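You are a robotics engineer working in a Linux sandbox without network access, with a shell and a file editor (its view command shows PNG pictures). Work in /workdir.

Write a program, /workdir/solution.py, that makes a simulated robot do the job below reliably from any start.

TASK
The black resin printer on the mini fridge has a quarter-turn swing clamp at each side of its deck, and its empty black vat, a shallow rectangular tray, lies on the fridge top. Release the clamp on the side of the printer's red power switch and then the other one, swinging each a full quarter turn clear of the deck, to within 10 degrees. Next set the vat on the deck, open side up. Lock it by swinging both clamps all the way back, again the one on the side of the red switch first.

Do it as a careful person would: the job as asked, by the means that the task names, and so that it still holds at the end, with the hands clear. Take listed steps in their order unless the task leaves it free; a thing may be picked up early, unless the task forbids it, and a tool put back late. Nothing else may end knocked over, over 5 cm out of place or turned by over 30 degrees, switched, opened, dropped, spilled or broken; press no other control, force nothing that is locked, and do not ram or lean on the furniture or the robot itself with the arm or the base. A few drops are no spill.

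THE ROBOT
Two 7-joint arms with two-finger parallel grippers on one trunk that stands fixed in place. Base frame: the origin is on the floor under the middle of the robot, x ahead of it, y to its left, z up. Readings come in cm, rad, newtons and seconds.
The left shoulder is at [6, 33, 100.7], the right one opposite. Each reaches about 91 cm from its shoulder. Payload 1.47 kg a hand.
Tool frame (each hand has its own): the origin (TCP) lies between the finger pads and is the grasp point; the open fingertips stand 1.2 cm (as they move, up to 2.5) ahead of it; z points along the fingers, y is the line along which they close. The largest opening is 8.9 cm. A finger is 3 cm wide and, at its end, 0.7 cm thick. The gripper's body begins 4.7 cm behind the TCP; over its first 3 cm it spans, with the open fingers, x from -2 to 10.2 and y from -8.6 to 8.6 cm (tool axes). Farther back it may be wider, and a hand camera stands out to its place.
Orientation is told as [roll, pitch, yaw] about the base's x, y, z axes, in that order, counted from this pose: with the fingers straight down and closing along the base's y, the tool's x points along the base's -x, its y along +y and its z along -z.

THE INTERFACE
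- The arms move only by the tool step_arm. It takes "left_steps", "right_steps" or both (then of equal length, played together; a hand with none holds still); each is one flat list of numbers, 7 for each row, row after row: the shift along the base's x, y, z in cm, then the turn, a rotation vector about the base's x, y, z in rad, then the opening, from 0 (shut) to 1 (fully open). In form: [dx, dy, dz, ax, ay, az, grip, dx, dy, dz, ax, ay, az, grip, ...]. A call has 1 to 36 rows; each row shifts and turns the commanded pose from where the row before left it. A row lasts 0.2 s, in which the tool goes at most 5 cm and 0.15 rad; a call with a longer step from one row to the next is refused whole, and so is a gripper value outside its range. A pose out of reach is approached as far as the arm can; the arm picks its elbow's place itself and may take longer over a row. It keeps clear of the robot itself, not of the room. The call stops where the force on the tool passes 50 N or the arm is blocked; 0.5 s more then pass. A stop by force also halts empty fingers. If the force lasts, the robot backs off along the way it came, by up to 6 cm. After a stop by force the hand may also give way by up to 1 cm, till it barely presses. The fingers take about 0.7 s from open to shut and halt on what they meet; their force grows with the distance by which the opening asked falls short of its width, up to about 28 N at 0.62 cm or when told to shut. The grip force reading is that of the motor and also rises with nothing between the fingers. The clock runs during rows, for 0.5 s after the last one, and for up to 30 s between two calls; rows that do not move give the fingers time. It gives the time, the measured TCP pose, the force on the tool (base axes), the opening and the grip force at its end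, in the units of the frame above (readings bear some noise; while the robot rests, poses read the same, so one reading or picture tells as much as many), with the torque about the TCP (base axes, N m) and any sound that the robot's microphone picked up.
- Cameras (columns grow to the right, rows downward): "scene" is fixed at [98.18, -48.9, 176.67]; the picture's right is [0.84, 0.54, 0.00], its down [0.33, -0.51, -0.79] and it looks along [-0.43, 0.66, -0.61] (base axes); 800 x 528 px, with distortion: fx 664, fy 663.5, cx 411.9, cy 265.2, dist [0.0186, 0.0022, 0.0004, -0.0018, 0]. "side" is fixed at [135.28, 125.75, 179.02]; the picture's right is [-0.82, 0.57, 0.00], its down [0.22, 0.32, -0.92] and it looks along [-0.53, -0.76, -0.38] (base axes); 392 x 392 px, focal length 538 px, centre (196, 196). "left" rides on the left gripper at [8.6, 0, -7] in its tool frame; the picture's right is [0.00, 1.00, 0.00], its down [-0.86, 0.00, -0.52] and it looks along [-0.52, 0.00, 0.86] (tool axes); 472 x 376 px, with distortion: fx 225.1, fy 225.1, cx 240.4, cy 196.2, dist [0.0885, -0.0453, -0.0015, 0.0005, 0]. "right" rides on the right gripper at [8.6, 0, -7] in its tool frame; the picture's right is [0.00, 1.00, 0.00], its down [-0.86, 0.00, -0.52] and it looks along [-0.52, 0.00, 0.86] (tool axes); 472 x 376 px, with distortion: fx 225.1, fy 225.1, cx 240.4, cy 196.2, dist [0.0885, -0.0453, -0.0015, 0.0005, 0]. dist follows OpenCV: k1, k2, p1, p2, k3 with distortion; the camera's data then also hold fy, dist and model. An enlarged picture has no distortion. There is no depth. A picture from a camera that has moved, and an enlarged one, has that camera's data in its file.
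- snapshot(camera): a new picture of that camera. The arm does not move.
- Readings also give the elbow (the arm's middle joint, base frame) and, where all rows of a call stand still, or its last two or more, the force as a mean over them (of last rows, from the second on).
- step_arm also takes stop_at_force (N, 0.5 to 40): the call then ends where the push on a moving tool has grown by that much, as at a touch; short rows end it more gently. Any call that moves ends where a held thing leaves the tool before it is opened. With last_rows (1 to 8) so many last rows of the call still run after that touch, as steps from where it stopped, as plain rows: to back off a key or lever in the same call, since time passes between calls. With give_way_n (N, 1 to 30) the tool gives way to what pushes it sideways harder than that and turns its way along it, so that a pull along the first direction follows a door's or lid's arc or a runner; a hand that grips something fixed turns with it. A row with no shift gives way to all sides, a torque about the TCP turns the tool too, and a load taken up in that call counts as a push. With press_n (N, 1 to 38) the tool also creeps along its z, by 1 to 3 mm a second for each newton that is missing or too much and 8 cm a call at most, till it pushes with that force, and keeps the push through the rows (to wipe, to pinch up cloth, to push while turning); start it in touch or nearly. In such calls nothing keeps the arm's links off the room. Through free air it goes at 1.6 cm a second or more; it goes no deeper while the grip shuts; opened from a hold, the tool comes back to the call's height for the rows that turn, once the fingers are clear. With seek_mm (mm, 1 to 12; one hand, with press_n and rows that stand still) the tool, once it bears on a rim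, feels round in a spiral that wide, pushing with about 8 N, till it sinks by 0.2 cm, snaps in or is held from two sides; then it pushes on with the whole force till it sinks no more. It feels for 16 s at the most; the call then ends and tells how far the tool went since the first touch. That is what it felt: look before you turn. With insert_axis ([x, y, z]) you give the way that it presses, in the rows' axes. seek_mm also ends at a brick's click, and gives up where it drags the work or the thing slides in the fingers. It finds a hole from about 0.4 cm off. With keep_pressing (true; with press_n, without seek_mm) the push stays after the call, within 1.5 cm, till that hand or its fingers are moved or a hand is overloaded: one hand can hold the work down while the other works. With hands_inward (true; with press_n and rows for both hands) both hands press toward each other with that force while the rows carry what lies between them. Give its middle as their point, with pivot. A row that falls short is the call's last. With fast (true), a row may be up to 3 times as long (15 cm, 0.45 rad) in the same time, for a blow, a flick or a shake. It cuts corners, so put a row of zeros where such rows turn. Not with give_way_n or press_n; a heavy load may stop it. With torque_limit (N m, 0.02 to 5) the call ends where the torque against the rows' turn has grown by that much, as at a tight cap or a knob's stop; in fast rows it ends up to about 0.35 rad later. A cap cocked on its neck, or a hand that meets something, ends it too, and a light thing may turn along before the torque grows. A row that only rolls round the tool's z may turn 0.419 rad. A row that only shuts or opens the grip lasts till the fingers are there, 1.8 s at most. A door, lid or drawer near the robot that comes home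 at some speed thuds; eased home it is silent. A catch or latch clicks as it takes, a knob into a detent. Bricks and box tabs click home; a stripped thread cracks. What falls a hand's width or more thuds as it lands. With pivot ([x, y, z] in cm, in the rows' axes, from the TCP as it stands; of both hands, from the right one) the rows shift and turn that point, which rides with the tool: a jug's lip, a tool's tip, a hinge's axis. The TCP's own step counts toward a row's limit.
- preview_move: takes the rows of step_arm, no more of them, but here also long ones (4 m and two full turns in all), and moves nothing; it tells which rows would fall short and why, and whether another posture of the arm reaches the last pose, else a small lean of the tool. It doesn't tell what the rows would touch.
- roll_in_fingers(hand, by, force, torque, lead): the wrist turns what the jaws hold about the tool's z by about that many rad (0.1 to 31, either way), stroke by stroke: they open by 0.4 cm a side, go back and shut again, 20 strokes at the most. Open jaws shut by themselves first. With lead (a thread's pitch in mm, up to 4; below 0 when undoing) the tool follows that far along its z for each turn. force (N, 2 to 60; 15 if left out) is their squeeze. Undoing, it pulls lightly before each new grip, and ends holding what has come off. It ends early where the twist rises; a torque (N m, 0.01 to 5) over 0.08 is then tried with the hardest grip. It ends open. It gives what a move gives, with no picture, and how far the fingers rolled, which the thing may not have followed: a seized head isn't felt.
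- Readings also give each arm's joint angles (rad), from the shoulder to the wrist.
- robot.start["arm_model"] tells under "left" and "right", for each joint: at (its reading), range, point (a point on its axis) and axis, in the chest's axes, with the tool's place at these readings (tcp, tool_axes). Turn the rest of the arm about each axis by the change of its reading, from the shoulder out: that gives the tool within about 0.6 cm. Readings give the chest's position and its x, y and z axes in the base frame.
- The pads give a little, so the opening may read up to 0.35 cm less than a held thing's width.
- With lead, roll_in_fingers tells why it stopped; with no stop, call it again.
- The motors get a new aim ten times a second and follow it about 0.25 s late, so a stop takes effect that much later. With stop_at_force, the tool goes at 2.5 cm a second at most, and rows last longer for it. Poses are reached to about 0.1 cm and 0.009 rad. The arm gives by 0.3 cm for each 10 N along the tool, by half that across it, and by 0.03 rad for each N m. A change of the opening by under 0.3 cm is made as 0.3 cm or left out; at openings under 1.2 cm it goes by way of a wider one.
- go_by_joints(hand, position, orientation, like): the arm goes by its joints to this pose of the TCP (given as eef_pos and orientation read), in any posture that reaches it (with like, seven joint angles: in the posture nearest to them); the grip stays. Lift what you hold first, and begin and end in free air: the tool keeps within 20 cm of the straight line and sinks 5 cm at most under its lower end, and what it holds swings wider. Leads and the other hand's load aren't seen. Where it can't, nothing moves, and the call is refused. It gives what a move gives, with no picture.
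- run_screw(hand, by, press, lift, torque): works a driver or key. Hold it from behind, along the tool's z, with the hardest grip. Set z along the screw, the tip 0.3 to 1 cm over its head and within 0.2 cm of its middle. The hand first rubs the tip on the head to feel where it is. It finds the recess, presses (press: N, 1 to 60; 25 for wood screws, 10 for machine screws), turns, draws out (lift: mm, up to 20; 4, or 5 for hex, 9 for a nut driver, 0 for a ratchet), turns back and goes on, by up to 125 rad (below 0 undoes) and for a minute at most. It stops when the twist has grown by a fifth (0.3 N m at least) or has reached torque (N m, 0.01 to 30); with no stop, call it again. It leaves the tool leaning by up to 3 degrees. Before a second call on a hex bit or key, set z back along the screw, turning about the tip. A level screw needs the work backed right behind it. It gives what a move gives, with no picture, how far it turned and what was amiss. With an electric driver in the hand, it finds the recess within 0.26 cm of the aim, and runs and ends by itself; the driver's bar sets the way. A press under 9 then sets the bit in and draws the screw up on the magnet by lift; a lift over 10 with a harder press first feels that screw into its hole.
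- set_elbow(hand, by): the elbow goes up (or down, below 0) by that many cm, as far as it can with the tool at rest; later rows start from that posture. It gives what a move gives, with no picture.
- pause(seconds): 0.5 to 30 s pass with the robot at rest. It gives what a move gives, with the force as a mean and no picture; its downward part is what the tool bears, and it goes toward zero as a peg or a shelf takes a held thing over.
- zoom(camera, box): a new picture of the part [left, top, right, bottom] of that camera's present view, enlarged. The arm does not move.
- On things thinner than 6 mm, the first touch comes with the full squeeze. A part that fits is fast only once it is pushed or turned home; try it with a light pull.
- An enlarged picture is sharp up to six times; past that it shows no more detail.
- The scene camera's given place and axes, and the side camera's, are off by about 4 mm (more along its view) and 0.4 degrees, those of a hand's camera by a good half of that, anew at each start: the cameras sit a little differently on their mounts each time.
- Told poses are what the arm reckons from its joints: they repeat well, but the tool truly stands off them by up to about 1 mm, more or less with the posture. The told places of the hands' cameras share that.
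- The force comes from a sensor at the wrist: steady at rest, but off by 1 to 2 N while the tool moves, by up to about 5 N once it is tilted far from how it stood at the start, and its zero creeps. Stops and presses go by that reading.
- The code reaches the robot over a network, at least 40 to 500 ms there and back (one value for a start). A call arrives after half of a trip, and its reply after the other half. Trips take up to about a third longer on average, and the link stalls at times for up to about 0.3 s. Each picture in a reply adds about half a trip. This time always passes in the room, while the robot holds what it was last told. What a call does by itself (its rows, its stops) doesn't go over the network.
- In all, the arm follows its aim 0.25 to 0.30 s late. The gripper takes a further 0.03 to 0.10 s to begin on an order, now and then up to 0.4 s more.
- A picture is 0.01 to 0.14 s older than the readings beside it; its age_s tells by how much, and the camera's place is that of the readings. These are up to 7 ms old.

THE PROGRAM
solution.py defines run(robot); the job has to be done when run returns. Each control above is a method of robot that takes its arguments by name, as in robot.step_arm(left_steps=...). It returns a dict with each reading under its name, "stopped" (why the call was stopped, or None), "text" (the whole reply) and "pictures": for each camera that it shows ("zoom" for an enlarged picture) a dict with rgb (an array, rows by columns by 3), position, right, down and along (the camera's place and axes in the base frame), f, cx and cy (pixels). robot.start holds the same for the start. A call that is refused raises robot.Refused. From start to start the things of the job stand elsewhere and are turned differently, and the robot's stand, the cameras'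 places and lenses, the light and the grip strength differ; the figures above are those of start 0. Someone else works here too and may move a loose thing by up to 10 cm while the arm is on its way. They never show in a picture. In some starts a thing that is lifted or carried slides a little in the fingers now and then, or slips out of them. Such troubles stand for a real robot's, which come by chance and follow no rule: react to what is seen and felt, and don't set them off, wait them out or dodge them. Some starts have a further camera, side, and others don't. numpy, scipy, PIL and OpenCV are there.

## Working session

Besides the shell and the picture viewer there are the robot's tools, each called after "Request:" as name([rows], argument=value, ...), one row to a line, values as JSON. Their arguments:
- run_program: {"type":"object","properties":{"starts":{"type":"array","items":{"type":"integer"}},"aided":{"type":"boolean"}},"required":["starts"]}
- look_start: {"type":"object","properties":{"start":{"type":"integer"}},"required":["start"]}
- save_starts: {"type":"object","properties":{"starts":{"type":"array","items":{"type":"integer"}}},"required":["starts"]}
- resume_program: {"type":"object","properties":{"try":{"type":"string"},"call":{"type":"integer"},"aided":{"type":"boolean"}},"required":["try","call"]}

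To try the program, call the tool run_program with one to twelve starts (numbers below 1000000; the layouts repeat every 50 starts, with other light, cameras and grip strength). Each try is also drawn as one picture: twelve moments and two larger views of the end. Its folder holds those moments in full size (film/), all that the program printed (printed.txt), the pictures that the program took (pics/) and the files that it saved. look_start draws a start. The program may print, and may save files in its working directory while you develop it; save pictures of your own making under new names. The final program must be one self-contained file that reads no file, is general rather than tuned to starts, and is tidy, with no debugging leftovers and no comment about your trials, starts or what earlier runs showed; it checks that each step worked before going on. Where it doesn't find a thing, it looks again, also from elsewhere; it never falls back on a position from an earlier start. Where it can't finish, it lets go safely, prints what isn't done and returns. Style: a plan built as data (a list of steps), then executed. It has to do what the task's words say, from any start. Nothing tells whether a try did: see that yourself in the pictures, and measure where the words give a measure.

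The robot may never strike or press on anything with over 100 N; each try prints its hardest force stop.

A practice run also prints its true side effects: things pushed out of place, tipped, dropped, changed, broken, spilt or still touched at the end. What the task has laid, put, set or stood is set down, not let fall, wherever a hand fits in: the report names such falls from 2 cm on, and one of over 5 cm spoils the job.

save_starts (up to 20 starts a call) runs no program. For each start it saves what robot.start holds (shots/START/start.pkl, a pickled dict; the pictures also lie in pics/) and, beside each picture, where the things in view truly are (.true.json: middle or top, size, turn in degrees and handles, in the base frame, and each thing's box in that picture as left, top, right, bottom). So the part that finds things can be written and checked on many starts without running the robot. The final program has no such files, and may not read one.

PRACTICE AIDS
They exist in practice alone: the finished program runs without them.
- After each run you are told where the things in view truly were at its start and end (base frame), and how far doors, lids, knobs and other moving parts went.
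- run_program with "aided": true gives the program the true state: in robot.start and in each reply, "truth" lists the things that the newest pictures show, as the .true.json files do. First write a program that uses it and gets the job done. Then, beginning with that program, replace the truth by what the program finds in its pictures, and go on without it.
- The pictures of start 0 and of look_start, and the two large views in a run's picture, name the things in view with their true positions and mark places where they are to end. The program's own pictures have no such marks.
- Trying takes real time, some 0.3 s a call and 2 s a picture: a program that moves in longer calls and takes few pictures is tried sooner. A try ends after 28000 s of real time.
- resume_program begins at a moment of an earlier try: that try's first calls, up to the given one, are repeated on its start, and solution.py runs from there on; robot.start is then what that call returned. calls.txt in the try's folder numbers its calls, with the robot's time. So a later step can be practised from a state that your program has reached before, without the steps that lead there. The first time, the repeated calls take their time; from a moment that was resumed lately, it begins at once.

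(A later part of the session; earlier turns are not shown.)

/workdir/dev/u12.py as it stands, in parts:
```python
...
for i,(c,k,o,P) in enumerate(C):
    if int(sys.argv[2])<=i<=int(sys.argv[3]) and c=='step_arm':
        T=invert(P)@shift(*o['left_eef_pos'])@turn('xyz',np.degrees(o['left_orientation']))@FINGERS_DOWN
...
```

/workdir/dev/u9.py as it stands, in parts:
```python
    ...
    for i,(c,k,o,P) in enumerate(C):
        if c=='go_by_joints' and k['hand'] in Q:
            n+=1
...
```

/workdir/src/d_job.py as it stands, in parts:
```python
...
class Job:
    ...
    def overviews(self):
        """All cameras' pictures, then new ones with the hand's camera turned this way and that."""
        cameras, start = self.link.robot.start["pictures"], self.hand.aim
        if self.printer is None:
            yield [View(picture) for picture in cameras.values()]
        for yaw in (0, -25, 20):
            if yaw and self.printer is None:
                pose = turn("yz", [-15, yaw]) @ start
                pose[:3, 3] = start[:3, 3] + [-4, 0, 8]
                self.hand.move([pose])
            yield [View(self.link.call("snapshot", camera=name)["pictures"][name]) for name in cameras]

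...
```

Request:
run_program(starts=[30,31,32,33,34,35,36,37,38,39,40,41])

```text
start 30: the program ran to its end; ended at 331 s after 179 calls; force stops 0; side effects: none; picture: runs/037_start30/film.png
truly, at the start (base frame, cm): left vat clamp middle [63.3, 19.8, 110.8], turned to 0.0 degrees (shut 0.0, open 90.0); right vat clamp middle [65.0, 1.1, 110.8], turned to 0.0 degrees (shut 0.0, open 90.0); resin vat middle [44.5, 6.5, 91.5], turned 102.0 degrees; resin printer deck top [64.2, 10.4, 106.6], turned -85.0 degrees; spider figure middle [48.0, -31.2, 116.2], turned -85.0 degrees; wolf figure middle [48.8, -39.6, 116.7], turned -59.0 degrees; tree figure middle [58.8, -28.2, 118.6], turned -69.0 degrees; tower figure middle [59.6, -36.7, 118.4], turned -73.0 degrees; robot figure middle [50.3, -56.6, 117.0], turned -80.0 degrees; tower figure middle [60.3, -45.1, 118.4], turned -102.0 degrees; spider figure middle [59.3, -34.2, 140.2], turned -75.0 degrees; golem figure middle [48.0, -31.2, 94.0], turned -85.0 degrees; wolf figure middle [59.3, -22.1, 140.7], turned -115.0 degrees; dragon figure middle [48.8, -39.6, 94.5], turned -85.0 degrees; mushroom figure middle [61.1, -53.6, 117.5], turned -86.0 degrees; resin printer plate knob middle [64.4, 10.5, 131.6], turned to 0.0 degrees (shut 0.0, open 120.0)
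truly, at the end (base frame, cm): left vat clamp middle [63.3, 19.8, 110.8], turned to 0.0 degrees (shut 0.0, open 90.0); right vat clamp middle [65.0, 1.1, 110.8], turned to 0.0 degrees (shut 0.0, open 90.0); resin vat middle [64.3, 10.4, 108.1], turned 95.0 degrees; resin printer deck top [64.2, 10.4, 106.6], turned -85.0 degrees; spider figure middle [48.0, -31.2, 116.2], turned -85.0 degrees; resin printer print key middle [55.3, 4.6, 101.0], slid to -0.0 (shut 0.0, open 0.3); wolf figure middle [48.8, -39.6, 116.7], turned -59.0 degrees; resin printer home key middle [55.3, 4.6, 97.5], slid to -0.0 (shut 0.0, open 0.3); resin printer tank clean key middle [55.3, 4.6, 94.0], slid to -0.0 (shut 0.0, open 0.3); resin printer build plate middle [65.9, 10.6, 126.9], slid to 0.23 (shut 0.0, open 17.6); resin printer plate knob middle [64.3, 10.5, 131.4], turned to 0.0 degrees (shut 0.0, open 120.0); resin printer middle [66.3, 10.6, 111.2], turned -85.0 degrees; tree figure middle [58.8, -28.2, 118.6], turned -69.0 degrees; tower figure middle [59.6, -36.7, 118.4], turned -73.0 degrees; resin printer power switch middle [54.3, 15.6, 94.1], turned to -12.0 degrees (shut -12.0, open 12.0); robot figure middle [50.3, -56.6, 117.0], turned -80.0 degrees
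truly, parts that move: left vat clamp turns from 0 (shut) to 90 (open) degrees: 0 at the start, 0 to 90 on the way, 0 at the end; right vat clamp turns from 0 (shut) to 90 (open) degrees: 0 at the start, 0 to 90 on the way, 0 at the end; resin printer plate knob turns from 0 (shut) to 120 (open) degrees: 0 at the start, 0 to 0 on the way, 0 at the end; resin printer build plate slides from 0 (shut) to 176 (open) mm: 0.9 at the start, 0.9 to 2.3 on the way, 2.3 at the end; resin printer print key slides from 0 (shut) to 3 (open) mm: -0 at the start, -0 to -0 on the way, -0 at the end; resin printer power switch turns from -12 (shut) to 12 (open) degrees: -12 at the start, -12 to -12 on the way, -12 at the end; resin printer home key slides from 0 (shut) to 3 (open) mm: -0 at the start, -0 to -0 on the way, -0 at the end; resin printer tank clean key slides from 0 (shut) to 3 (open) mm: -0 at the start, -0 to -0 on the way, -0 at the end
Done: find the printer.
Done: find the red power switch.
Done: release the clamp on the switch's side.
Done: release the other clamp.
Done: set the vat on the deck.
Done: lock the clamp on the switch's side.
Done: lock the other clamp.

start 31: the program ran to its end; ended at 305 s after 167 calls; force stops 0; side effects: none; picture: runs/037_start31/film.png
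truly, at the start (base frame, cm): left vat clamp middle [64.0, 11.6, 110.8], turned to 0.0 degrees (shut 0.0, open 90.0); right vat clamp middle [64.4, -7.2, 110.8], turned to 0.0 degrees (shut 0.0, open 90.0); resin vat middle [46.3, -0.6, 91.5], turned -85.0 degrees; resin printer deck top [64.2, 2.2, 106.6], turned -89.0 degrees; spider figure middle [45.2, -38.1, 116.2], turned -89.0 degrees; tree figure middle [56.2, -35.9, 118.6], turned -73.0 degrees; wolf figure middle [45.5, -55.1, 116.7], turned -103.0 degrees; tower figure middle [56.3, -44.4, 118.4], turned -77.0 degrees; wolf figure middle [57.0, -29.9, 140.7], turned -119.0 degrees; spider figure middle [56.3, -41.9, 140.2], turned -79.0 degrees; golem figure middle [45.2, -38.1, 94.0], turned -89.0 degrees; dragon figure middle [45.4, -46.6, 94.5], turned -89.0 degrees; mushroom figure middle [56.6, -61.4, 117.5], turned -90.0 degrees; spider figure middle [56.2, -35.9, 93.8], turned -80.0 degrees; dragon figure middle [45.5, -55.1, 94.5], turned -89.0 degrees; wolf figure middle [56.3, -44.4, 94.6], turned -88.0 degrees
truly, at the end (base frame, cm): left vat clamp middle [64.1, 11.6, 110.8], turned to 0.0 degrees (shut 0.0, open 90.0); right vat clamp middle [64.4, -7.2, 110.8], turned to 0.0 degrees (shut 0.0, open 90.0); resin vat middle [64.3, 2.1, 108.1], turned -89.0 degrees; resin printer deck top [64.2, 2.2, 106.6], turned -89.0 degrees; spider figure middle [45.2, -38.1, 116.2], turned -89.0 degrees; resin printer print key middle [55.0, -2.9, 101.0], slid to -0.0 (shut 0.0, open 0.3); resin printer home key middle [55.0, -2.9, 97.5], slid to -0.0 (shut 0.0, open 0.3); resin printer tank clean key middle [55.0, -2.9, 94.0], slid to -0.0 (shut 0.0, open 0.3); tree figure middle [56.2, -35.9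, 118.6], turned -73.0 degrees; resin printer build plate middle [66.0, 2.3, 127.0], slid to 0.22 (shut 0.0, open 17.6); wolf figure middle [45.5, -55.1, 116.7], turned -103.0 degrees; tower figure middle [56.3, -44.4, 118.4], turned -77.0 degrees; resin printer plate knob middle [64.4, 2.2, 131.5], turned to 0.0 degrees (shut 0.0, open 120.0); resin printer middle [66.4, 2.3, 111.2], turned -89.0 degrees; wolf figure middle [57.0, -29.9, 140.7], turned -119.0 degrees; spider figure middle [56.3, -41.9, 140.2], turned -79.0 degrees
truly, parts that move: left vat clamp turns from 0 (shut) to 90 (open) degrees: 0 at the start, 0 to 90 on the way, 0 at the end; right vat clamp turns from 0 (shut) to 90 (open) degrees: 0 at the start, 0 to 90 on the way, 0 at the end; resin printer plate knob turns from 0 (shut) to 120 (open) degrees: 0 at the start, 0 to 0 on the way, 0 at the end; resin printer build plate slides from 0 (shut) to 176 (open) mm: 0.9 at the start, 0.9 to 2.2 on the way, 2.2 at the end; resin printer print key slides from 0 (shut) to 3 (open) mm: -0 at the start, -0 to -0 on the way, -0 at the end; resin printer power switch turns from -12 (shut) to 12 (open) degrees: -12 at the start, -12 to -12 on the way, -12 at the end; resin printer home key slides from 0 (shut) to 3 (open) mm: -0 at the start, -0 to -0 on the way, -0 at the end; resin printer tank clean key slides from 0 (shut) to 3 (open) mm: -0 at the start, -0 to -0 on the way, -0 at the end
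Done: find the printer.
Done: find the red power switch.
Done: release the clamp on the switch's side.
Done: release the other clamp.
Done: set the vat on the deck.
Done: lock the clamp on the switch's side.
Done: lock the other clamp.

start 32: the program ran to its end; ended at 333 s after 184 calls; force stops 0; side effects: none; picture: runs/037_start32/film.png
truly, at the start (base frame, cm): left vat clamp middle [78.4, 5.2, 110.8], turned to 0.0 degrees (shut 0.0, open 90.0); right vat clamp middle [76.9, -13.6, 110.8], turned to 0.0 degrees (shut 0.0, open 90.0); resin vat middle [58.1, 2.5, 91.5], turned 97.0 degrees; resin printer deck top [77.6, -4.2, 106.6], turned -95.0 degrees; spider figure middle [54.6, -42.4, 116.2], turned -95.0 degrees; wolf figure middle [67.2, -35.5, 140.7], turned -125.0 degrees
truly, at the end (base frame, cm): left vat clamp middle [78.4, 5.1, 110.8], turned to 0.0 degrees (shut 0.0, open 90.0); right vat clamp middle [76.9, -13.6, 110.8], turned to 0.0 degrees (shut 0.0, open 90.0); resin vat middle [77.7, -4.3, 108.1], turned 85.0 degrees; resin printer deck top [77.6, -4.2, 106.6], turned -95.0 degrees; resin printer print key middle [68.0, -8.5, 101.0], slid to -0.0 (shut 0.0, open 0.3); resin printer build plate middle [79.4, -4.4, 126.9], slid to 0.25 (shut 0.0, open 17.6); resin printer plate knob middle [77.8, -4.3, 131.4], turned to 0.0 degrees (shut 0.0, open 120.0); resin printer middle [79.8, -4.4, 111.2], turned -95.0 degrees; resin printer power switch middle [68.8, 2.5, 94.1], turned to -12.0 degrees (shut -12.0, open 12.0); spider figure middle [54.6, -42.4, 116.2], turned -95.0 degrees; wolf figure middle [67.2, -35.5, 140.7], turned -125.0 degrees; spider figure middle [65.7, -41.4, 93.8], turned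 -86.0 degrees; golem figure middle [54.6, -42.4, 94.0], turned -95.0 degrees; tower figure middle [65.0, -49.8, 118.4], turned -83.0 degrees; wolf figure middle [53.9, -50.9, 116.7], turned -69.0 degrees; wolf figure middle [65.0, -49.8, 94.6], turned -93.0 degrees
truly, parts that move: left vat clamp turns from 0 (shut) to 90 (open) degrees: 0 at the start, 0 to 90 on the way, 0 at the end; right vat clamp turns from 0 (shut) to 90 (open) degrees: 0 at the start, 0 to 90 on the way, 0 at the end; resin printer plate knob turns from 0 (shut) to 120 (open) degrees: 0 at the start, 0 to 0 on the way, 0 at the end; resin printer build plate slides from 0 (shut) to 176 (open) mm: 0.9 at the start, 0.9 to 2.5 on the way, 2.5 at the end; resin printer power switch turns from -12 (shut) to 12 (open) degrees: -12 at the start, -12 to -12 on the way, -12 at the end; resin printer print key slides from 0 (shut) to 3 (open) mm: -0 at the start, -0 to -0 on the way, -0 at the end; resin printer home key slides from 0 (shut) to 3 (open) mm: -0 at the start, -0 to -0 on the way, -0 at the end; resin printer tank clean key slides from 0 (shut) to 3 (open) mm: -0 at the start, -0 to -0 on the way, -0 at the end
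Done: find the printer.
Done: find the red power switch.
Done: release the clamp on the switch's side.
Done: release the other clamp.
Done: set the vat on the deck.
Done: lock the clamp on the switch's side.
Done: lock the other clamp.

start 33: the program ran to its end; ended at 377 s after 191 calls; force stops 0; side effects: none; picture: runs/037_start33/film.png
truly, at the start (base frame, cm): left vat clamp middle [69.7, 11.4, 110.8], turned to 0.0 degrees (shut 0.0, open 90.0); right vat clamp middle [71.5, -7.3, 110.8], turned to 0.0 degrees (shut 0.0, open 90.0); resin vat middle [51.5, -1.5, 91.5], turned 114.0 degrees; resin printer deck top [70.6, 2.1, 106.6], turned -85.0 degrees; spider figure middle [54.5, -39.6, 116.2], turned -85.0 degrees; wolf figure middle [55.3, -48.0, 116.7], turned -59.0 degrees; golem figure middle [54.5, -39.6, 94.0], turned -85.0 degrees; wolf figure middle [65.8, -30.5, 140.7], turned -115.0 degrees; spider figure middle [65.9, -42.5, 140.2], turned -75.0 degrees; dragon figure middle [55.3, -48.0, 94.5], turned -85.0 degrees; robot figure middle [56.9, -65.0, 117.0], turned -80.0 degrees; resin printer plate knob middle [70.8, 2.1, 131.6], turned to 0.0 degrees (shut 0.0, open 120.0); resin printer power switch middle [60.7, 7.2, 94.1], turned to -12.0 degrees (shut -12.0, open 12.0); resin printer build plate middle [72.4, 2.2, 127.1], slid to 0.09 (shut 0.0, open 17.6); spider figure middle [65.3, -36.6, 93.8], turned -76.0 degrees; dragon figure middle [56.1, -56.5, 94.5], turned -85.0 degrees
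truly, at the end (base frame, cm): left vat clamp middle [69.8, 11.4, 110.8], turned to 0.0 degrees (shut 0.0, open 90.0); right vat clamp middle [71.5, -7.3, 110.8], turned to 0.0 degrees (shut 0.0, open 90.0); resin vat middle [70.7, 2.0, 108.1], turned 95.0 degrees; resin printer deck top [70.6, 2.1, 106.6], turned -85.0 degrees; resin printer print key middle [61.8, -3.7, 101.0], slid to -0.0 (shut 0.0, open 0.3); resin printer home key middle [61.8, -3.7, 97.5], slid to -0.0 (shut 0.0, open 0.3); resin printer tank clean key middle [61.8, -3.7, 94.0], slid to -0.0 (shut 0.0, open 0.3); spider figure middle [54.5, -39.6, 116.2], turned -85.0 degrees; resin printer build plate middle [72.4, 2.2, 126.9], slid to 0.26 (shut 0.0, open 17.6); resin printer plate knob middle [70.8, 2.1, 131.4], turned to 0.0 degrees (shut 0.0, open 120.0); resin printer middle [72.8, 2.3, 111.2], turned -85.0 degrees; wolf figure middle [55.3, -48.0, 116.7], turned -59.0 degrees; resin printer power switch middle [60.8, 7.2, 94.1], turned to -12.0 degrees (shut -12.0, open 12.0); wolf figure middle [65.8, -30.5, 140.7], turned -115.0 degrees; spider figure middle [65.3, -36.6, 93.8], turned -76.0 degrees; golem figure middle [54.5, -39.6, 94.0], turned -85.0 degrees
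truly, parts that move: left vat clamp turns from 0 (shut) to 90 (open) degrees: 0 at the start, 0 to 90 on the way, 0 at the end; right vat clamp turns from 0 (shut) to 90 (open) degrees: 0 at the start, 0 to 90 on the way, 0 at the end; resin printer plate knob turns from 0 (shut) to 120 (open) degrees: 0 at the start, 0 to 0 on the way, 0 at the end; resin printer power switch turns from -12 (shut) to 12 (open) degrees: -12 at the start, -12 to -12 on the way, -12 at the end; resin printer build plate slides from 0 (shut) to 176 (open) mm: 0.9 at the start, 0.9 to 2.6 on the way, 2.6 at the end; resin printer print key slides from 0 (shut) to 3 (open) mm: -0 at the start, -0 to -0 on the way, -0 at the end; resin printer home key slides from 0 (shut) to 3 (open) mm: -0 at the start, -0 to -0 on the way, -0 at the end; resin printer tank clean key slides from 0 (shut) to 3 (open) mm: -0 at the start, -0 to -0 on the way, -0 at the end
Done: find the printer.
Done: find the red power switch.
Done: release the clamp on the switch's side.
Done: release the other clamp.
Done: set the vat on the deck.
Done: lock the clamp on the switch's side.
Done: lock the other clamp.

start 34: the program ran to its end; ended at 295 s after 170 calls; force stops 0; side effects: none; picture: runs/037_start34/film.png
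truly, at the start (base frame, cm): left vat clamp middle [71.5, 13.4, 110.8], turned to 0.0 degrees (shut 0.0, open 90.0); right vat clamp middle [71.4, -5.4, 110.8], turned to 0.0 degrees (shut 0.0, open 90.0); resin vat middle [52.9, -1.2, 91.5], turned -75.0 degrees; resin printer deck top [71.5, 4.0, 106.6], turned -90.0 degrees; spider figure middle [51.5, -35.9, 116.2], turned -91.0 degrees; wolf figure middle [51.5, -44.4, 116.7], turned -64.0 degrees; wolf figure middle [51.5, -52.9, 116.7], turned -104.0 degrees; tree figure middle [62.5, -33.9, 118.6], turned -74.0 degrees; tower figure middle [62.5, -42.4, 118.4], turned -79.0 degrees; robot figure middle [51.4, -61.4, 117.0], turned -85.0 degrees; golem figure middle [51.5, -35.9, 94.0], turned -90.0 degrees; tower figure middle [62.5, -50.9, 118.4], turned -107.0 degrees; spider figure middle [62.5, -39.9, 140.2], turned -80.0 degrees; wolf figure middle [63.6, -28.0, 140.7], turned -120.0 degrees; dragon figure middle [51.5, -44.4, 94.5], turned -91.0 degrees; dragon figure middle [51.5, -52.9, 94.5], turned -90.0 degrees
truly, at the end (base frame, cm): left vat clamp middle [71.5, 13.4, 110.8], turned to 0.0 degrees (shut 0.0, open 90.0); right vat clamp middle [71.4, -5.4, 110.8], turned to 0.0 degrees (shut 0.0, open 90.0); resin vat middle [71.6, 3.9, 108.1], turned -90.0 degrees; resin printer deck top [71.5, 4.0, 106.6], turned -90.0 degrees; resin printer print key middle [62.2, -1.0, 101.0], slid to -0.0 (shut 0.0, open 0.3); resin printer home key middle [62.2, -1.0, 97.5], slid to -0.0 (shut 0.0, open 0.3); spider figure middle [51.5, -35.9, 116.2], turned -91.0 degrees; wolf figure middle [51.5, -44.4, 116.7], turned -64.0 degrees; resin printer tank clean key middle [62.2, -1.0, 94.0], slid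 to -0.0 (shut 0.0, open 0.3); resin printer build plate middle [73.2, 4.0, 127.0], slid to 0.22 (shut 0.0, open 17.6); resin printer plate knob middle [71.7, 4.0, 131.5], turned to 0.0 degrees (shut 0.0, open 120.0); resin printer middle [73.7, 4.0, 111.2], turned -90.0 degrees; tree figure middle [62.5, -33.9, 118.6], turned -74.0 degrees; wolf figure middle [51.5, -52.9, 116.7], turned -104.0 degrees; resin printer power switch middle [62.1, 10.0, 94.1], turned to -12.0 degrees (shut -12.0, open 12.0); tower figure middle [62.5, -42.4, 118.4], turned -79.0 degrees
truly, parts that move: left vat clamp turns from 0 (shut) to 90 (open) degrees: 0 at the start, 0 to 90 on the way, 0 at the end; right vat clamp turns from 0 (shut) to 90 (open) degrees: 0 at the start, 0 to 90 on the way, 0 at the end; resin printer plate knob turns from 0 (shut) to 120 (open) degrees: 0 at the start, 0 to 0 on the way, 0 at the end; resin printer build plate slides from 0 (shut) to 176 (open) mm: 0.9 at the start, 0.9 to 2.2 on the way, 2.2 at the end; resin printer print key slides from 0 (shut) to 3 (open) mm: -0 at the start, -0 to -0 on the way, -0 at the end; resin printer home key slides from 0 (shut) to 3 (open) mm: -0 at the start, -0 to -0 on the way, -0 at the end; resin printer power switch turns from -12 (shut) to 12 (open) degrees: -12 at the start, -12 to -12 on the way, -12 at the end; resin printer tank clean key slides from 0 (shut) to 3 (open) mm: -0 at the start, -0 to -0 on the way, -0 at the end
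Done: find the printer.
Done: find the red power switch.
Done: release the clamp on the switch's side.
Done: release the other clamp.
Done: set the vat on the deck.
Done: lock the clamp on the switch's side.
Done: lock the other clamp.

start 35: the program ran to its end; ended at 354 s after 170 calls; force stops 0; side effects: none; picture: runs/037_start35/film.png
truly, at the start (base frame, cm): left vat clamp middle [64.4, 10.2, 110.8], turned to 0.0 degrees (shut 0.0, open 90.0); right vat clamp middle [64.2, -8.6, 110.8], turned to 0.0 degrees (shut 0.0, open 90.0); resin vat middle [45.5, -1.2, 91.5], turned 74.0 degrees; resin printer deck top [64.3, 0.8, 106.6], turned -91.0 degrees; spider figure middle [44.0, -39.0, 116.2], turned -91.0 degrees; wolf figure middle [43.8, -47.5, 116.7], turned -65.0 degrees; tree figure middle [55.0, -37.1, 118.6], turned -75.0 degrees; tower figure middle [54.9, -45.6, 118.4], turned -79.0 degrees; wolf figure middle [43.7, -56.0, 116.7], turned -105.0 degrees; wolf figure middle [56.1, -31.1, 140.7], turned -121.0 degrees; spider figure middle [54.9, -43.1, 140.2], turned -81.0 degrees; golem figure middle [44.0, -39.0, 94.0], turned -91.0 degrees; dragon figure middle [43.8, -47.5, 94.5], turned -91.0 degrees; spider figure middle [55.0, -37.1, 93.8], turned -82.0 degrees; mushroom figure middle [54.6, -62.6, 117.5], turned -92.0 degrees; dragon figure middle [43.7, -56.0, 94.5], turned -91.0 degrees
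truly, at the end (base frame, cm): left vat clamp middle [64.4, 10.2, 110.8], turned to 0.0 degrees (shut 0.0, open 90.0); right vat clamp middle [64.2, -8.6, 110.8], turned to 0.0 degrees (shut 0.0, open 90.0); resin vat middle [64.4, 0.7, 108.1], turned 89.0 degrees; resin printer deck top [64.3, 0.8, 106.6], turned -91.0 degrees; spider figure middle [44.0, -39.0, 116.2], turned -91.0 degrees; resin printer print key middle [54.9, -4.1, 101.0], slid to -0.0 (shut 0.0, open 0.3); wolf figure middle [43.8, -47.5, 116.7], turned -65.0 degrees; resin printer home key middle [54.9, -4.1, 97.5], slid to -0.0 (shut 0.0, open 0.3); resin printer tank clean key middle [54.9, -4.1, 94.0], slid to -0.0 (shut 0.0, open 0.3); tree figure middle [55.0, -37.1, 118.6], turned -75.0 degrees; resin printer build plate middle [66.0, 0.7, 126.9], slid to 0.24 (shut 0.0, open 17.6); tower figure middle [54.9, -45.6, 118.4], turned -79.0 degrees; wolf figure middle [43.7, -56.0, 116.7], turned -105.0 degrees; resin printer plate knob middle [64.5, 0.8, 131.4], turned to 0.0 degrees (shut 0.0, open 120.0); resin printer middle [66.5, 0.7, 111.2], turned -91.0 degrees; resin printer power switch middle [55.0, 6.9, 94.1], turned to -12.0 degrees (shut -12.0, open 12.0)
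truly, parts that move: left vat clamp turns from 0 (shut) to 90 (open) degrees: 0 at the start, 0 to 90 on the way, 0 at the end; right vat clamp turns from 0 (shut) to 90 (open) degrees: 0 at the start, 0 to 90 on the way, 0 at the end; resin printer plate knob turns from 0 (shut) to 120 (open) degrees: 0 at the start, 0 to 0 on the way, 0 at the end; resin printer build plate slides from 0 (shut) to 176 (open) mm: 0.9 at the start, 0.9 to 2.4 on the way, 2.4 at the end; resin printer print key slides from 0 (shut) to 3 (open) mm: -0 at the start, -0 to -0 on the way, -0 at the end; resin printer power switch turns from -12 (shut) to 12 (open) degrees: -12 at the start, -12 to -12 on the way, -12 at the end; resin printer home key slides from 0 (shut) to 3 (open) mm: -0 at the start, -0 to -0 on the way, -0 at the end; resin printer tank clean key slides from 0 (shut) to 3 (open) mm: -0 at the start, -0 to -0 on the way, -0 at the end
Done: find the printer.
Done: find the red power switch.
Done: release the clamp on the switch's side.
Done: release the other clamp.
Done: set the vat on the deck.
Done: lock the clamp on the switch's side.
Done: lock the other clamp.

start 36: the program ran to its end; ended at 358 s after 188 calls; force stops 0; side effects: none; picture: runs/037_start36/film.png
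truly, at the start (base frame, cm): left vat clamp middle [61.5, 10.9, 110.8], turned to 0.0 degrees (shut 0.0, open 90.0); right vat clamp middle [73.1, -3.9, 110.8], turned to 0.0 degrees (shut 0.0, open 90.0); resin vat middle [49.1, -5.7, 91.5], turned 129.0 degrees; resin printer deck top [67.3, 3.5, 106.6], turned -52.0 degrees
truly, at the end (base frame, cm): left vat clamp middle [61.5, 10.9, 110.8], turned to 0.0 degrees (shut 0.0, open 90.0); right vat clamp middle [73.1, -3.9, 110.8], turned to 0.0 degrees (shut 0.0, open 90.0); resin vat middle [67.4, 3.5, 108.1], turned 128.0 degrees; resin printer deck top [67.3, 3.5, 106.6], turned -52.0 degrees; resin printer print key middle [63.1, -6.2, 101.0], slid to -0.0 (shut 0.0, open 0.3); resin printer home key middle [63.1, -6.2, 97.5], slid to -0.0 (shut 0.0, open 0.3); resin printer tank clean key middle [63.1, -6.2, 94.0], slid to -0.0 (shut 0.0, open 0.3); resin printer build plate middle [68.7, 4.6, 126.9], slid to 0.23 (shut 0.0, open 17.6); resin printer plate knob middle [67.5, 3.6, 131.4], turned to 0.0 degrees (shut 0.0, open 120.0); resin printer middle [69.1, 4.8, 111.2], turned -52.0 degrees; resin printer power switch middle [56.3, 2.5, 94.1], turned to -12.0 degrees (shut -12.0, open 12.0); wolf figure middle [80.9, -26.5, 140.7], turned -82.0 degrees; spider figure middle [87.5, -36.6, 140.2], turned -42.0 degrees
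truly, parts that move: left vat clamp turns from 0 (shut) to 90 (open) degrees: 0 at the start, 0 to 90 on the way, 0 at the end; right vat clamp turns from 0 (shut) to 90 (open) degrees: 0 at the start, 0 to 90 on the way, 0 at the end; resin printer build plate slides from 0 (shut) to 176 (open) mm: 0.9 at the start, 0.9 to 2.3 on the way, 2.3 at the end; resin printer plate knob turns from 0 (shut) to 120 (open) degrees: 0 at the start, 0 to 0 on the way, 0 at the end; resin printer power switch turns from -12 (shut) to 12 (open) degrees: -12 at the start, -12 to -12 on the way, -12 at the end; resin printer print key slides from 0 (shut) to 3 (open) mm: -0 at the start, -0 to -0 on the way, -0 at the end; resin printer home key slides from 0 (shut) to 3 (open) mm: -0 at the start, -0 to -0 on the way, -0 at the end; resin printer tank clean key slides from 0 (shut) to 3 (open) mm: -0 at the start, -0 to -0 on the way, -0 at the end
Done: find the printer.
Done: find the red power switch.
Done: release the clamp on the switch's side.
Done: release the other clamp.
Done: set the vat on the deck.
Done: lock the clamp on the switch's side.
Done: lock the other clamp.

start 37: the program ran to its end; ended at 360 s after 207 calls; force stops 0; side effects: none; picture: runs/037_start37/film.png
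truly, at the start (base frame, cm): left vat clamp middle [65.4, 20.7, 110.8], turned to 0.0 degrees (shut 0.0, open 90.0); right vat clamp middle [65.8, 1.9, 110.8], turned to 0.0 degrees (shut 0.0, open 90.0); resin vat middle [47.9, 10.4, 91.5], turned -93.0 degrees; resin printer deck top [65.6, 11.3, 106.6], turned -89.0 degrees; spider figure middle [46.6, -29.1, 116.2], turned -89.0 degrees; wolf figure middle [46.8, -37.6, 116.7], turned -63.0 degrees; tower figure middle [57.8, -35.4, 118.4], turned -77.0 degrees; tree figure middle [57.6, -26.9, 118.6], turned -73.0 degrees; robot figure middle [47.2, -54.6, 117.0], turned -84.0 degrees; tower figure middle [58.0, -43.9, 118.4], turned -106.0 degrees; spider figure middle [57.7, -32.9, 140.2], turned -79.0 degrees; golem figure middle [46.6, -29.1, 94.0], turned -89.0 degrees; dragon figure middle [46.8, -37.6, 94.5], turned -89.0 degrees; wolf figure middle [58.5, -20.8, 140.7], turned -119.0 degrees; robot figure middle [47.4, -63.1, 117.0], turned -62.0 degrees; dragon figure middle [47.0, -46.1, 94.5], turned -89.0 degrees
truly, at the end (base frame, cm): left vat clamp middle [65.4, 20.7, 110.8], turned to 0.0 degrees (shut 0.0, open 90.0); right vat clamp middle [65.8, 1.9, 110.8], turned to 0.0 degrees (shut 0.0, open 90.0); resin vat middle [65.7, 11.2, 108.1], turned -89.0 degrees; resin printer deck top [65.6, 11.3, 106.6], turned -89.0 degrees; resin printer print key middle [56.4, 6.1, 101.0], slid to -0.0 (shut 0.0, open 0.3); spider figure middle [46.6, -29.1, 116.2], turned -89.0 degrees; wolf figure middle [46.8, -37.6, 116.7], turned -63.0 degrees; resin printer home key middle [56.4, 6.1, 97.5], slid to -0.0 (shut 0.0, open 0.3); resin printer build plate middle [67.3, 11.4, 126.9], slid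 to 0.26 (shut 0.0, open 17.6); resin printer tank clean key middle [56.4, 6.1, 94.0], slid to -0.0 (shut 0.0, open 0.3); resin printer power switch middle [56.1, 17.1, 94.1], turned to -12.0 degrees (shut -12.0, open 12.0); resin printer middle [67.8, 11.4, 111.2], turned -89.0 degrees; resin printer plate knob middle [65.8, 11.3, 131.4], turned to 0.0 degrees (shut 0.0, open 120.0); tower figure middle [57.8, -35.4, 118.4], turned -77.0 degrees; tree figure middle [57.6, -26.9, 118.6], turned -73.0 degrees; robot figure middle [47.2, -54.6, 117.0], turned -84.0 degrees
truly, parts that move: left vat clamp turns from 0 (shut) to 90 (open) degrees: 0 at the start, 0 to 90 on the way, 0 at the end; right vat clamp turns from 0 (shut) to 90 (open) degrees: 0 at the start, 0 to 90 on the way, 0 at the end; resin printer plate knob turns from 0 (shut) to 120 (open) degrees: 0 at the start, 0 to 0 on the way, 0 at the end; resin printer build plate slides from 0 (shut) to 176 (open) mm: 0.9 at the start, 0.9 to 2.6 on the way, 2.6 at the end; resin printer print key slides from 0 (shut) to 3 (open) mm: -0 at the start, -0 to -0 on the way, -0 at the end; resin printer power switch turns from -12 (shut) to 12 (open) degrees: -12 at the start, -12 to -12 on the way, -12 at the end; resin printer home key slides from 0 (shut) to 3 (open) mm: -0 at the start, -0 to -0 on the way, -0 at the end; resin printer tank clean key slides from 0 (shut) to 3 (open) mm: -0 at the start, -0 to -0 on the way, -0 at the end
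Done: find the printer.
Done: find the red power switch.
Done: release the clamp on the switch's side.
Done: release the other clamp.
Done: set the vat on the deck.
Done: lock the clamp on the switch's side.
Done: lock the other clamp.

start 38: the program ran to its end; ended at 340 s after 193 calls; force stops 0; side effects: none; picture: runs/037_start38/film.png
truly, at the start (base frame, cm): left vat clamp middle [69.2, 8.9, 110.8], turned to 0.0 degrees (shut 0.0, open 90.0); right vat clamp middle [83.1, -3.7, 110.8], turned to 0.0 degrees (shut 0.0, open 90.0); resin vat middle [59.3, -8.0, 91.5], turned 136.0 degrees; resin printer deck top [76.2, 2.6, 106.6], turned -42.0 degrees
truly, at the end (base frame, cm): left vat clamp middle [69.2, 8.9, 110.8], turned to 0.0 degrees (shut 0.0, open 90.0); right vat clamp middle [83.1, -3.7, 110.8], turned to 0.0 degrees (shut 0.0, open 90.0); resin vat middle [76.3, 2.6, 108.1], turned 138.0 degrees; resin printer deck top [76.1, 2.6, 106.6], turned -42.0 degrees; resin printer print key middle [73.6, -7.6, 101.0], slid to -0.0 (shut 0.0, open 0.3); resin printer home key middle [73.6, -7.6, 97.5], slid to -0.0 (shut 0.0, open 0.3); resin printer tank clean key middle [73.6, -7.6, 94.0], slid to -0.0 (shut 0.0, open 0.3); resin printer build plate middle [77.3, 3.9, 126.9], slid to 0.25 (shut 0.0, open 17.6); resin printer plate knob middle [76.3, 2.7, 131.4], turned to 0.0 degrees (shut 0.0, open 120.0); resin printer middle [77.6, 4.2, 111.2], turned -42.0 degrees; resin printer power switch middle [65.4, -0.3, 94.1], turned to -12.0 degrees (shut -12.0, open 12.0)
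truly, parts that move: left vat clamp turns from 0 (shut) to 90 (open) degrees: 0 at the start, 0 to 90 on the way, 0 at the end; right vat clamp turns from 0 (shut) to 90 (open) degrees: 0 at the start, 0 to 90 on the way, 0 at the end; resin printer power switch turns from -12 (shut) to 12 (open) degrees: -12 at the start, -12 to -12 on the way, -12 at the end; resin printer print key slides from 0 (shut) to 3 (open) mm: -0 at the start, -0 to -0 on the way, -0 at the end; resin printer home key slides from 0 (shut) to 3 (open) mm: -0 at the start, -0 to -0 on the way, -0 at the end; resin printer tank clean key slides from 0 (shut) to 3 (open) mm: -0 at the start, -0 to -0 on the way, -0 at the end; resin printer build plate slides from 0 (shut) to 176 (open) mm: 0.9 at the start, 0.9 to 2.5 on the way, 2.5 at the end; resin printer plate knob turns from 0 (shut) to 120 (open) degrees: 0 at the start, 0 to 0 on the way, 0 at the end
Done: find the printer.
Done: find the red power switch.
Done: release the clamp on the switch's side.
Done: release the other clamp.
Done: set the vat on the deck.
Done: lock the clamp on the switch's side.
Done: lock the other clamp.

start 39: the program ran to its end; ended at 410 s after 192 calls; force stops 0; side effects: none; picture: runs/037_start39/film.png
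truly, at the start (base frame, cm): left vat clamp middle [68.8, 19.5, 110.8], turned to 0.0 degrees (shut 0.0, open 90.0); right vat clamp middle [70.0, 0.7, 110.8], turned to 0.0 degrees (shut 0.0, open 90.0); resin vat middle [52.7, 3.3, 91.5], turned -86.0 degrees; resin printer deck top [69.4, 10.1, 106.6], turned -86.0 degrees; spider figure middle [52.3, -31.1, 116.2], turned -87.0 degrees; wolf figure middle [52.8, -39.6, 116.7], turned -60.0 degrees; wolf figure middle [53.4, -48.1, 116.7], turned -100.0 degrees; robot figure middle [54.0, -56.6, 117.0], turned -81.0 degrees; golem figure middle [52.3, -31.1, 94.0], turned -86.0 degrees; spider figure middle [63.5, -34.4, 140.2], turned -76.0 degrees; dragon figure middle [52.8, -39.6, 94.5], turned -87.0 degrees; wolf figure middle [63.7, -22.4, 140.7], turned -116.0 degrees; dragon figure middle [53.4, -48.1, 94.5], turned -86.0 degrees; robot figure middle [54.5, -65.1, 117.0], turned -60.0 degrees; spider figure middle [63.1, -28.4, 93.8], turned -78.0 degrees; wolf figure middle [63.7, -36.9, 94.6], turned -85.0 degrees
truly, at the end (base frame, cm): left vat clamp middle [68.8, 19.5, 110.8], turned to 0.0 degrees (shut 0.0, open 90.0); right vat clamp middle [70.0, 0.7, 110.8], turned to 0.0 degrees (shut 0.0, open 90.0); resin vat middle [69.5, 10.0, 108.1], turned -86.0 degrees; resin printer deck top [69.4, 10.1, 106.6], turned -86.0 degrees; resin printer print key middle [60.4, 4.5, 101.0], slid to -0.0 (shut 0.0, open 0.3); resin printer home key middle [60.4, 4.5, 97.5], slid to -0.0 (shut 0.0, open 0.3); spider figure middle [52.3, -31.1, 116.2], turned -87.0 degrees; wolf figure middle [52.8, -39.6, 116.7], turned -60.0 degrees; resin printer tank clean key middle [60.4, 4.5, 94.0], slid to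 -0.0 (shut 0.0, open 0.3); resin printer build plate middle [71.1, 10.2, 126.9], slid to 0.26 (shut 0.0, open 17.6); wolf figure middle [53.4, -48.1, 116.7], turned -100.0 degrees; resin printer plate knob middle [69.6, 10.1, 131.4], turned to 0.0 degrees (shut 0.0, open 120.0); resin printer middle [71.6, 10.2, 111.2], turned -86.0 degrees; resin printer power switch middle [59.7, 15.5, 94.1], turned to -12.0 degrees (shut -12.0, open 12.0); robot figure middle [54.0, -56.6, 117.0], turned -81.0 degrees; wolf figure middle [63.7, -22.4, 140.7], turned -116.0 degrees
truly, parts that move: left vat clamp turns from 0 (shut) to 90 (open) degrees: 0 at the start, 0 to 90 on the way, 0 at the end; right vat clamp turns from 0 (shut) to 90 (open) degrees: 0 at the start, 0 to 90 on the way, 0 at the end; resin printer plate knob turns from 0 (shut) to 120 (open) degrees: 0 at the start, 0 to 0 on the way, 0 at the end; resin printer build plate slides from 0 (shut) to 176 (open) mm: 0.9 at the start, 0.9 to 2.6 on the way, 2.6 at the end; resin printer print key slides from 0 (shut) to 3 (open) mm: -0 at the start, -0 to -0 on the way, -0 at the end; resin printer home key slides from 0 (shut) to 3 (open) mm: -0 at the start, -0 to -0 on the way, -0 at the end; resin printer power switch turns from -12 (shut) to 12 (open) degrees: -12 at the start, -12 to -12 on the way, -12 at the end; resin printer tank clean key slides from 0 (shut) to 3 (open) mm: -0 at the start, -0 to -0 on the way, -0 at the end
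Done: find the printer.
Done: find the red power switch.
Done: release the clamp on the switch's side.
Done: release the other clamp.
Done: set the vat on the deck.
Done: lock the clamp on the switch's side.
Done: lock the other clamp.

start 40: the program ran to its end; ended at 330 s after 178 calls; force stops 0; side effects: none; picture: runs/037_start40/film.png
truly, at the start (base frame, cm): left vat clamp middle [68.2, 15.4, 110.8], turned to 0.0 degrees (shut 0.0, open 90.0); right vat clamp middle [68.3, -3.4, 110.8], turned to 0.0 degrees (shut 0.0, open 90.0); resin vat middle [50.4, 9.2, 91.5], turned 94.0 degrees; resin printer deck top [68.3, 6.0, 106.6], turned -90.0 degrees; spider figure middle [48.7, -34.1, 116.2], turned -90.0 degrees; wolf figure middle [48.7, -42.6, 116.7], turned -64.0 degrees; wolf figure middle [48.8, -51.1, 116.7], turned -104.0 degrees; tree figure middle [59.7, -32.0, 118.6], turned -73.0 degrees; tower figure middle [59.7, -40.5, 118.4], turned -78.0 degrees; robot figure middle [48.8, -59.6, 117.0], turned -85.0 degrees; tower figure middle [59.7, -49.0, 118.4], turned -107.0 degrees; spider figure middle [59.7, -38.0, 140.2], turned -80.0 degrees; golem figure middle [48.7, -34.1, 94.0], turned -90.0 degrees; wolf figure middle [60.6, -26.0, 140.7], turned -120.0 degrees; dragon figure middle [48.7, -42.6, 94.5], turned -90.0 degrees; dragon figure middle [48.7, -51.1, 94.5], turned -90.0 degrees
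truly, at the end (base frame, cm): left vat clamp middle [68.2, 15.4, 110.8], turned to 0.0 degrees (shut 0.0, open 90.0); right vat clamp middle [68.3, -3.4, 110.8], turned to 0.0 degrees (shut 0.0, open 90.0); resin vat middle [68.4, 5.9, 108.1], turned 90.0 degrees; resin printer deck top [68.3, 6.0, 106.6], turned -90.0 degrees; resin printer print key middle [59.0, 0.9, 101.0], slid to -0.0 (shut 0.0, open 0.3); spider figure middle [48.7, -34.1, 116.2], turned -90.0 degrees; wolf figure middle [48.7, -42.6, 116.7], turned -64.0 degrees; resin printer home key middle [59.0, 0.9, 97.5], slid to -0.0 (shut 0.0, open 0.3); resin printer tank clean key middle [59.0, 0.9, 94.0], slid to -0.0 (shut 0.0, open 0.3); wolf figure middle [48.8, -51.1, 116.7], turned -104.0 degrees; resin printer build plate middle [70.0, 6.0, 127.0], slid to 0.22 (shut 0.0, open 17.6); resin printer plate knob middle [68.5, 6.0, 131.4], turned to 0.0 degrees (shut 0.0, open 120.0); resin printer middle [70.5, 6.0, 111.2], turned -90.0 degrees; tree figure middle [59.7, -32.0, 118.6], turned -73.0 degrees; resin printer power switch middle [58.9, 11.9, 94.1], turned to -12.0 degrees (shut -12.0, open 12.0); tower figure middle [59.7, -40.5, 118.4], turned -78.0 degrees
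truly, parts that move: left vat clamp turns from 0 (shut) to 90 (open) degrees: 0 at the start, 0 to 90 on the way, 0 at the end; right vat clamp turns from 0 (shut) to 90 (open) degrees: 0 at the start, 0 to 90 on the way, 0 at the end; resin printer plate knob turns from 0 (shut) to 120 (open) degrees: 0 at the start, 0 to 0 on the way, 0 at the end; resin printer build plate slides from 0 (shut) to 176 (open) mm: 0.9 at the start, 0.9 to 2.2 on the way, 2.2 at the end; resin printer print key slides from 0 (shut) to 3 (open) mm: -0 at the start, -0 to -0 on the way, -0 at the end; resin printer power switch turns from -12 (shut) to 12 (open) degrees: -12 at the start, -12 to -12 on the way, -12 at the end; resin printer home key slides from 0 (shut) to 3 (open) mm: -0 at the start, -0 to -0 on the way, -0 at the end; resin printer tank clean key slides from 0 (shut) to 3 (open) mm: -0 at the start, -0 to -0 on the way, -0 at the end
Done: find the printer.
Done: find the red power switch.
Done: release the clamp on the switch's side.
Done: release the other clamp.
Done: set the vat on the deck.
Done: lock the clamp on the switch's side.
Done: lock the other clamp.

start 41: the program ran to its end; ended at 404 s after 195 calls; force stops 0; side effects: none; picture: runs/037_start41/film.png
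truly, at the start (base frame, cm): left vat clamp middle [64.6, -3.4, 110.8], turned to 0.0 degrees (shut 0.0, open 90.0); right vat clamp middle [65.8, -22.2, 110.8], turned to 0.0 degrees (shut 0.0, open 90.0); resin vat middle [44.7, -16.4, 91.5], turned 99.0 degrees; resin printer deck top [65.2, -12.8, 106.6], turned -87.0 degrees; resin printer plate knob middle [65.4, -12.8, 131.6], turned to 0.0 degrees (shut 0.0, open 120.0); resin printer build plate middle [67.0, -12.7, 127.1], slid to 0.09 (shut 0.0, open 17.6); wolf figure middle [59.3, -45.2, 140.7], turned -117.0 degrees
truly, at the end (base frame, cm): left vat clamp middle [64.6, -3.4, 110.8], turned to 0.0 degrees (shut 0.0, open 90.0); right vat clamp middle [65.8, -22.2, 110.8], turned to 0.0 degrees (shut 0.0, open 90.0); resin vat middle [65.3, -12.9, 108.1], turned 93.0 degrees; resin printer deck top [65.2, -12.8, 106.6], turned -87.0 degrees; resin printer print key middle [56.2, -18.4, 101.0], slid to -0.0 (shut 0.0, open 0.3); resin printer build plate middle [66.9, -12.7, 126.9], slid to 0.26 (shut 0.0, open 17.6); resin printer plate knob middle [65.4, -12.8, 131.4], turned to 0.0 degrees (shut 0.0, open 120.0); resin printer middle [67.4, -12.7, 111.2], turned -87.0 degrees; resin printer power switch middle [55.5, -7.4, 94.1], turned to -12.0 degrees (shut -12.0, open 12.0); spider figure middle [47.8, -53.9, 116.2], turned -87.0 degrees; wolf figure middle [59.3, -45.2, 140.7], turned -117.0 degrees; golem figure middle [47.8, -53.9, 94.0], turned -87.0 degrees; tower figure middle [59.2, -59.7, 118.4], turned -75.0 degrees; wolf figure middle [59.2, -59.7, 94.6], turned -85.0 degrees; spider figure middle [59.1, -57.2, 140.2], turned -77.0 degrees; resin printer cord middle [78.1, 2.5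, 91.8]
truly, parts that move: left vat clamp turns from 0 (shut) to 90 (open) degrees: 0 at the start, 0 to 90 on the way, 0 at the end; right vat clamp turns from 0 (shut) to 90 (open) degrees: 0 at the start, 0 to 90 on the way, 0 at the end; resin printer plate knob turns from 0 (shut) to 120 (open) degrees: 0 at the start, 0 to 0 on the way, 0 at the end; resin printer build plate slides from 0 (shut) to 176 (open) mm: 0.9 at the start, 0.9 to 2.6 on the way, 2.6 at the end; resin printer print key slides from 0 (shut) to 3 (open) mm: -0 at the start, -0 to -0 on the way, -0 at the end; resin printer power switch turns from -12 (shut) to 12 (open) degrees: -12 at the start, -12 to -12 on the way, -12 at the end; resin printer home key slides from 0 (shut) to 3 (open) mm: -0 at the start, -0 to -0 on the way, -0 at the end; resin printer tank clean key slides from 0 (shut) to 3 (open) mm: -0 at the start, -0 to -0 on the way, -0 at the end
Done: find the printer.
Done: find the red power switch.
Done: release the clamp on the switch's side.
Done: release the other clamp.
Done: set the vat on the deck.
Done: lock the clamp on the switch's side.
Done: lock the other clamp.
```

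View /workdir/runs/037_start33/film.png

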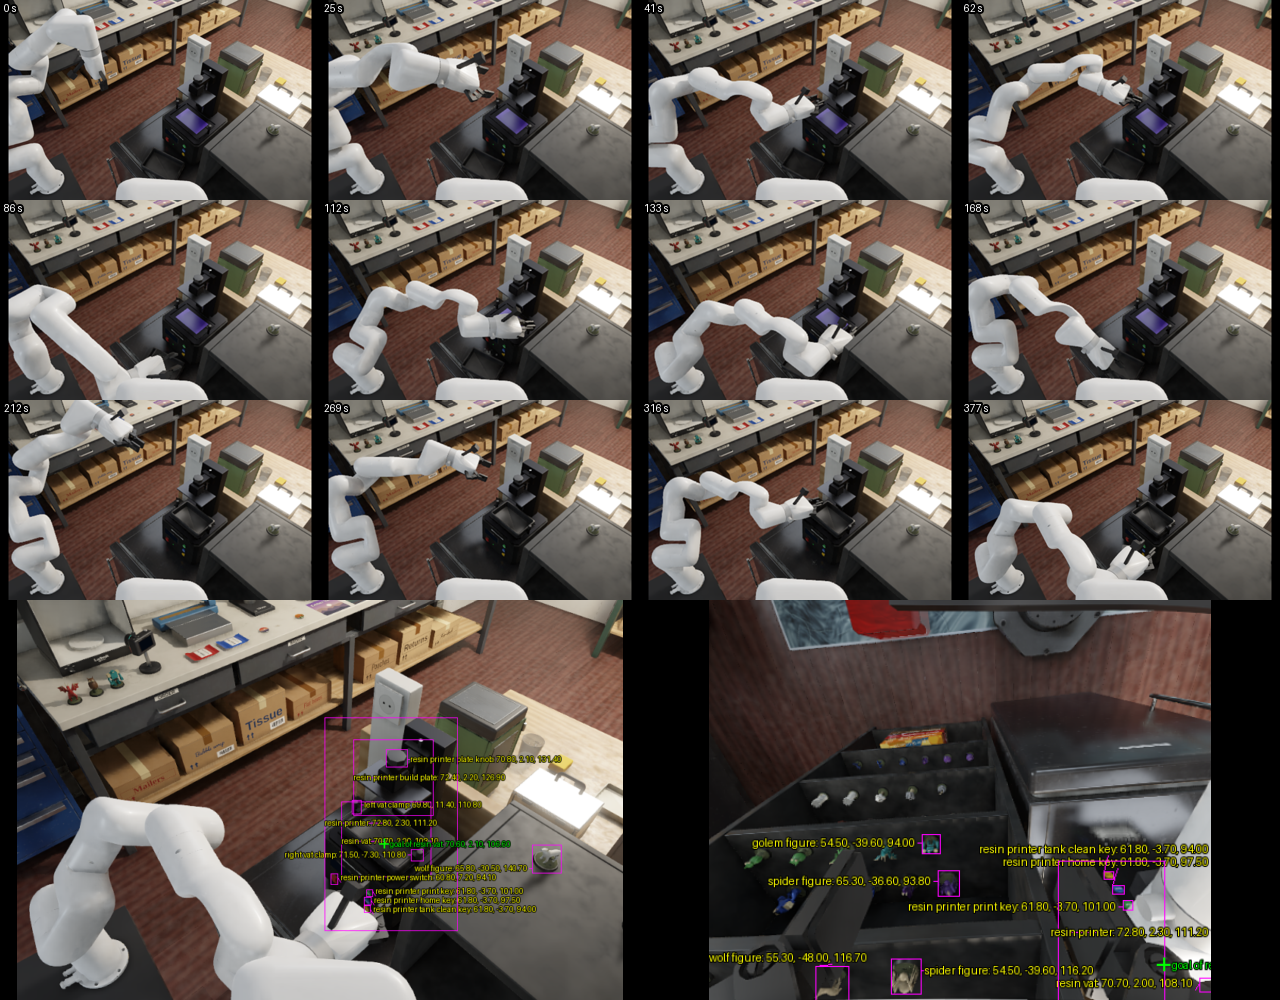

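```bash
cd /workdir && for d in runs/037_start*; do echo "$d $(awk '{print $4}' $d/calls.txt | sed 's/go_by_joints/j/;s/step_arm/./;s/snapshot/S/;s/zoom/Z/' | tr -d '\n' | sed 's/j\+/ /g')"; done; ls runs/037_start33 runs/037_start33/pics runs/037_start33/film
```

```text
runs/037_start30  SZ Z Z .................. ...................... .S Z .S.....S.S.S..S..... .Z .................. ........................
runs/037_start31  SZ Z Z .................. ...................... .S Z .S.....S.S.S..S..... .Z .................. ......................
runs/037_start32  SZ Z Z .................. ...................... .S Z .S.....S.S.S..S..... .Z ............................ ......................
runs/037_start33  SZ Z Z .................. ...................... .S Z .S.....S.S.S..S..... .Z .S...S.S..S..... .Z ...................... ......................
runs/037_start34  SZ Z Z .................. ....................... .S Z .S.....S.S.S..S..... .Z .................. ......................
runs/037_start35  SZ Z Z .................. ...................... .S Z .S.....S.S.S..S..... .Z .................. ......................
runs/037_start36  SZ Z Z .................. ...................... .S Z .S.....S.S.S..S..... .Z ................... ......................
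runs/037_start37  SZ Z Z .................. ...................... .S Z .S...... .S Z .S.....S.S.S..S..... .Z ............................ ..........................
runs/037_start38  SZ Z Z .................. ...................... .S Z .S.....S.S.S..S..... .Z ............................ ......................
runs/037_start39  SZ Z Z .................. ...................... .S Z .S.....S.S.S..S..... .Z ............................ ........................
runs/037_start40  SZ Z Z .................. ...................... .S Z .S.....S.S.S..S..... .Z .................. .......................
runs/037_start41  SZ Z . Z .................. .......................... .S Z .S.....S.S.S..S..... .Z .................. ..........................
runs/037_start33:
calls.txt
film
film.png
pics
printed.txt
solution.py

runs/037_start33/film:
00_0s.png
01_25s.png
02_41s.png
03_62s.png
04_86s.png
05_112s.png
06_133s.png
07_168s.png
08_212s.png
09_269s.png
10_316s.png
11_377s.png

runs/037_start33/pics:
000_left.json
000_left.png
000_right.json
000_right.png
000_scene.json
000_scene.png
000_side.json
000_side.png
007_left.json
007_left.png
008_zoom.json
008_zoom.png
013_zoom.json
013_zoom.png
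024_zoom.json
024_zoom.png
102_left.json
102_left.png
105_zoom.json
105_zoom.png
114_left.json
114_left.png
121_left.json
121_left.png
124_left.json
124_left.png
126_left.json
126_left.png
129_left.json
129_left.png
141_zoom.json
141_zoom.png
148_left.json
148_left.png
152_left.json
152_left.png
155_left.json
155_left.png
158_left.json
158_left.png
170_zoom.json
170_zoom.png
```

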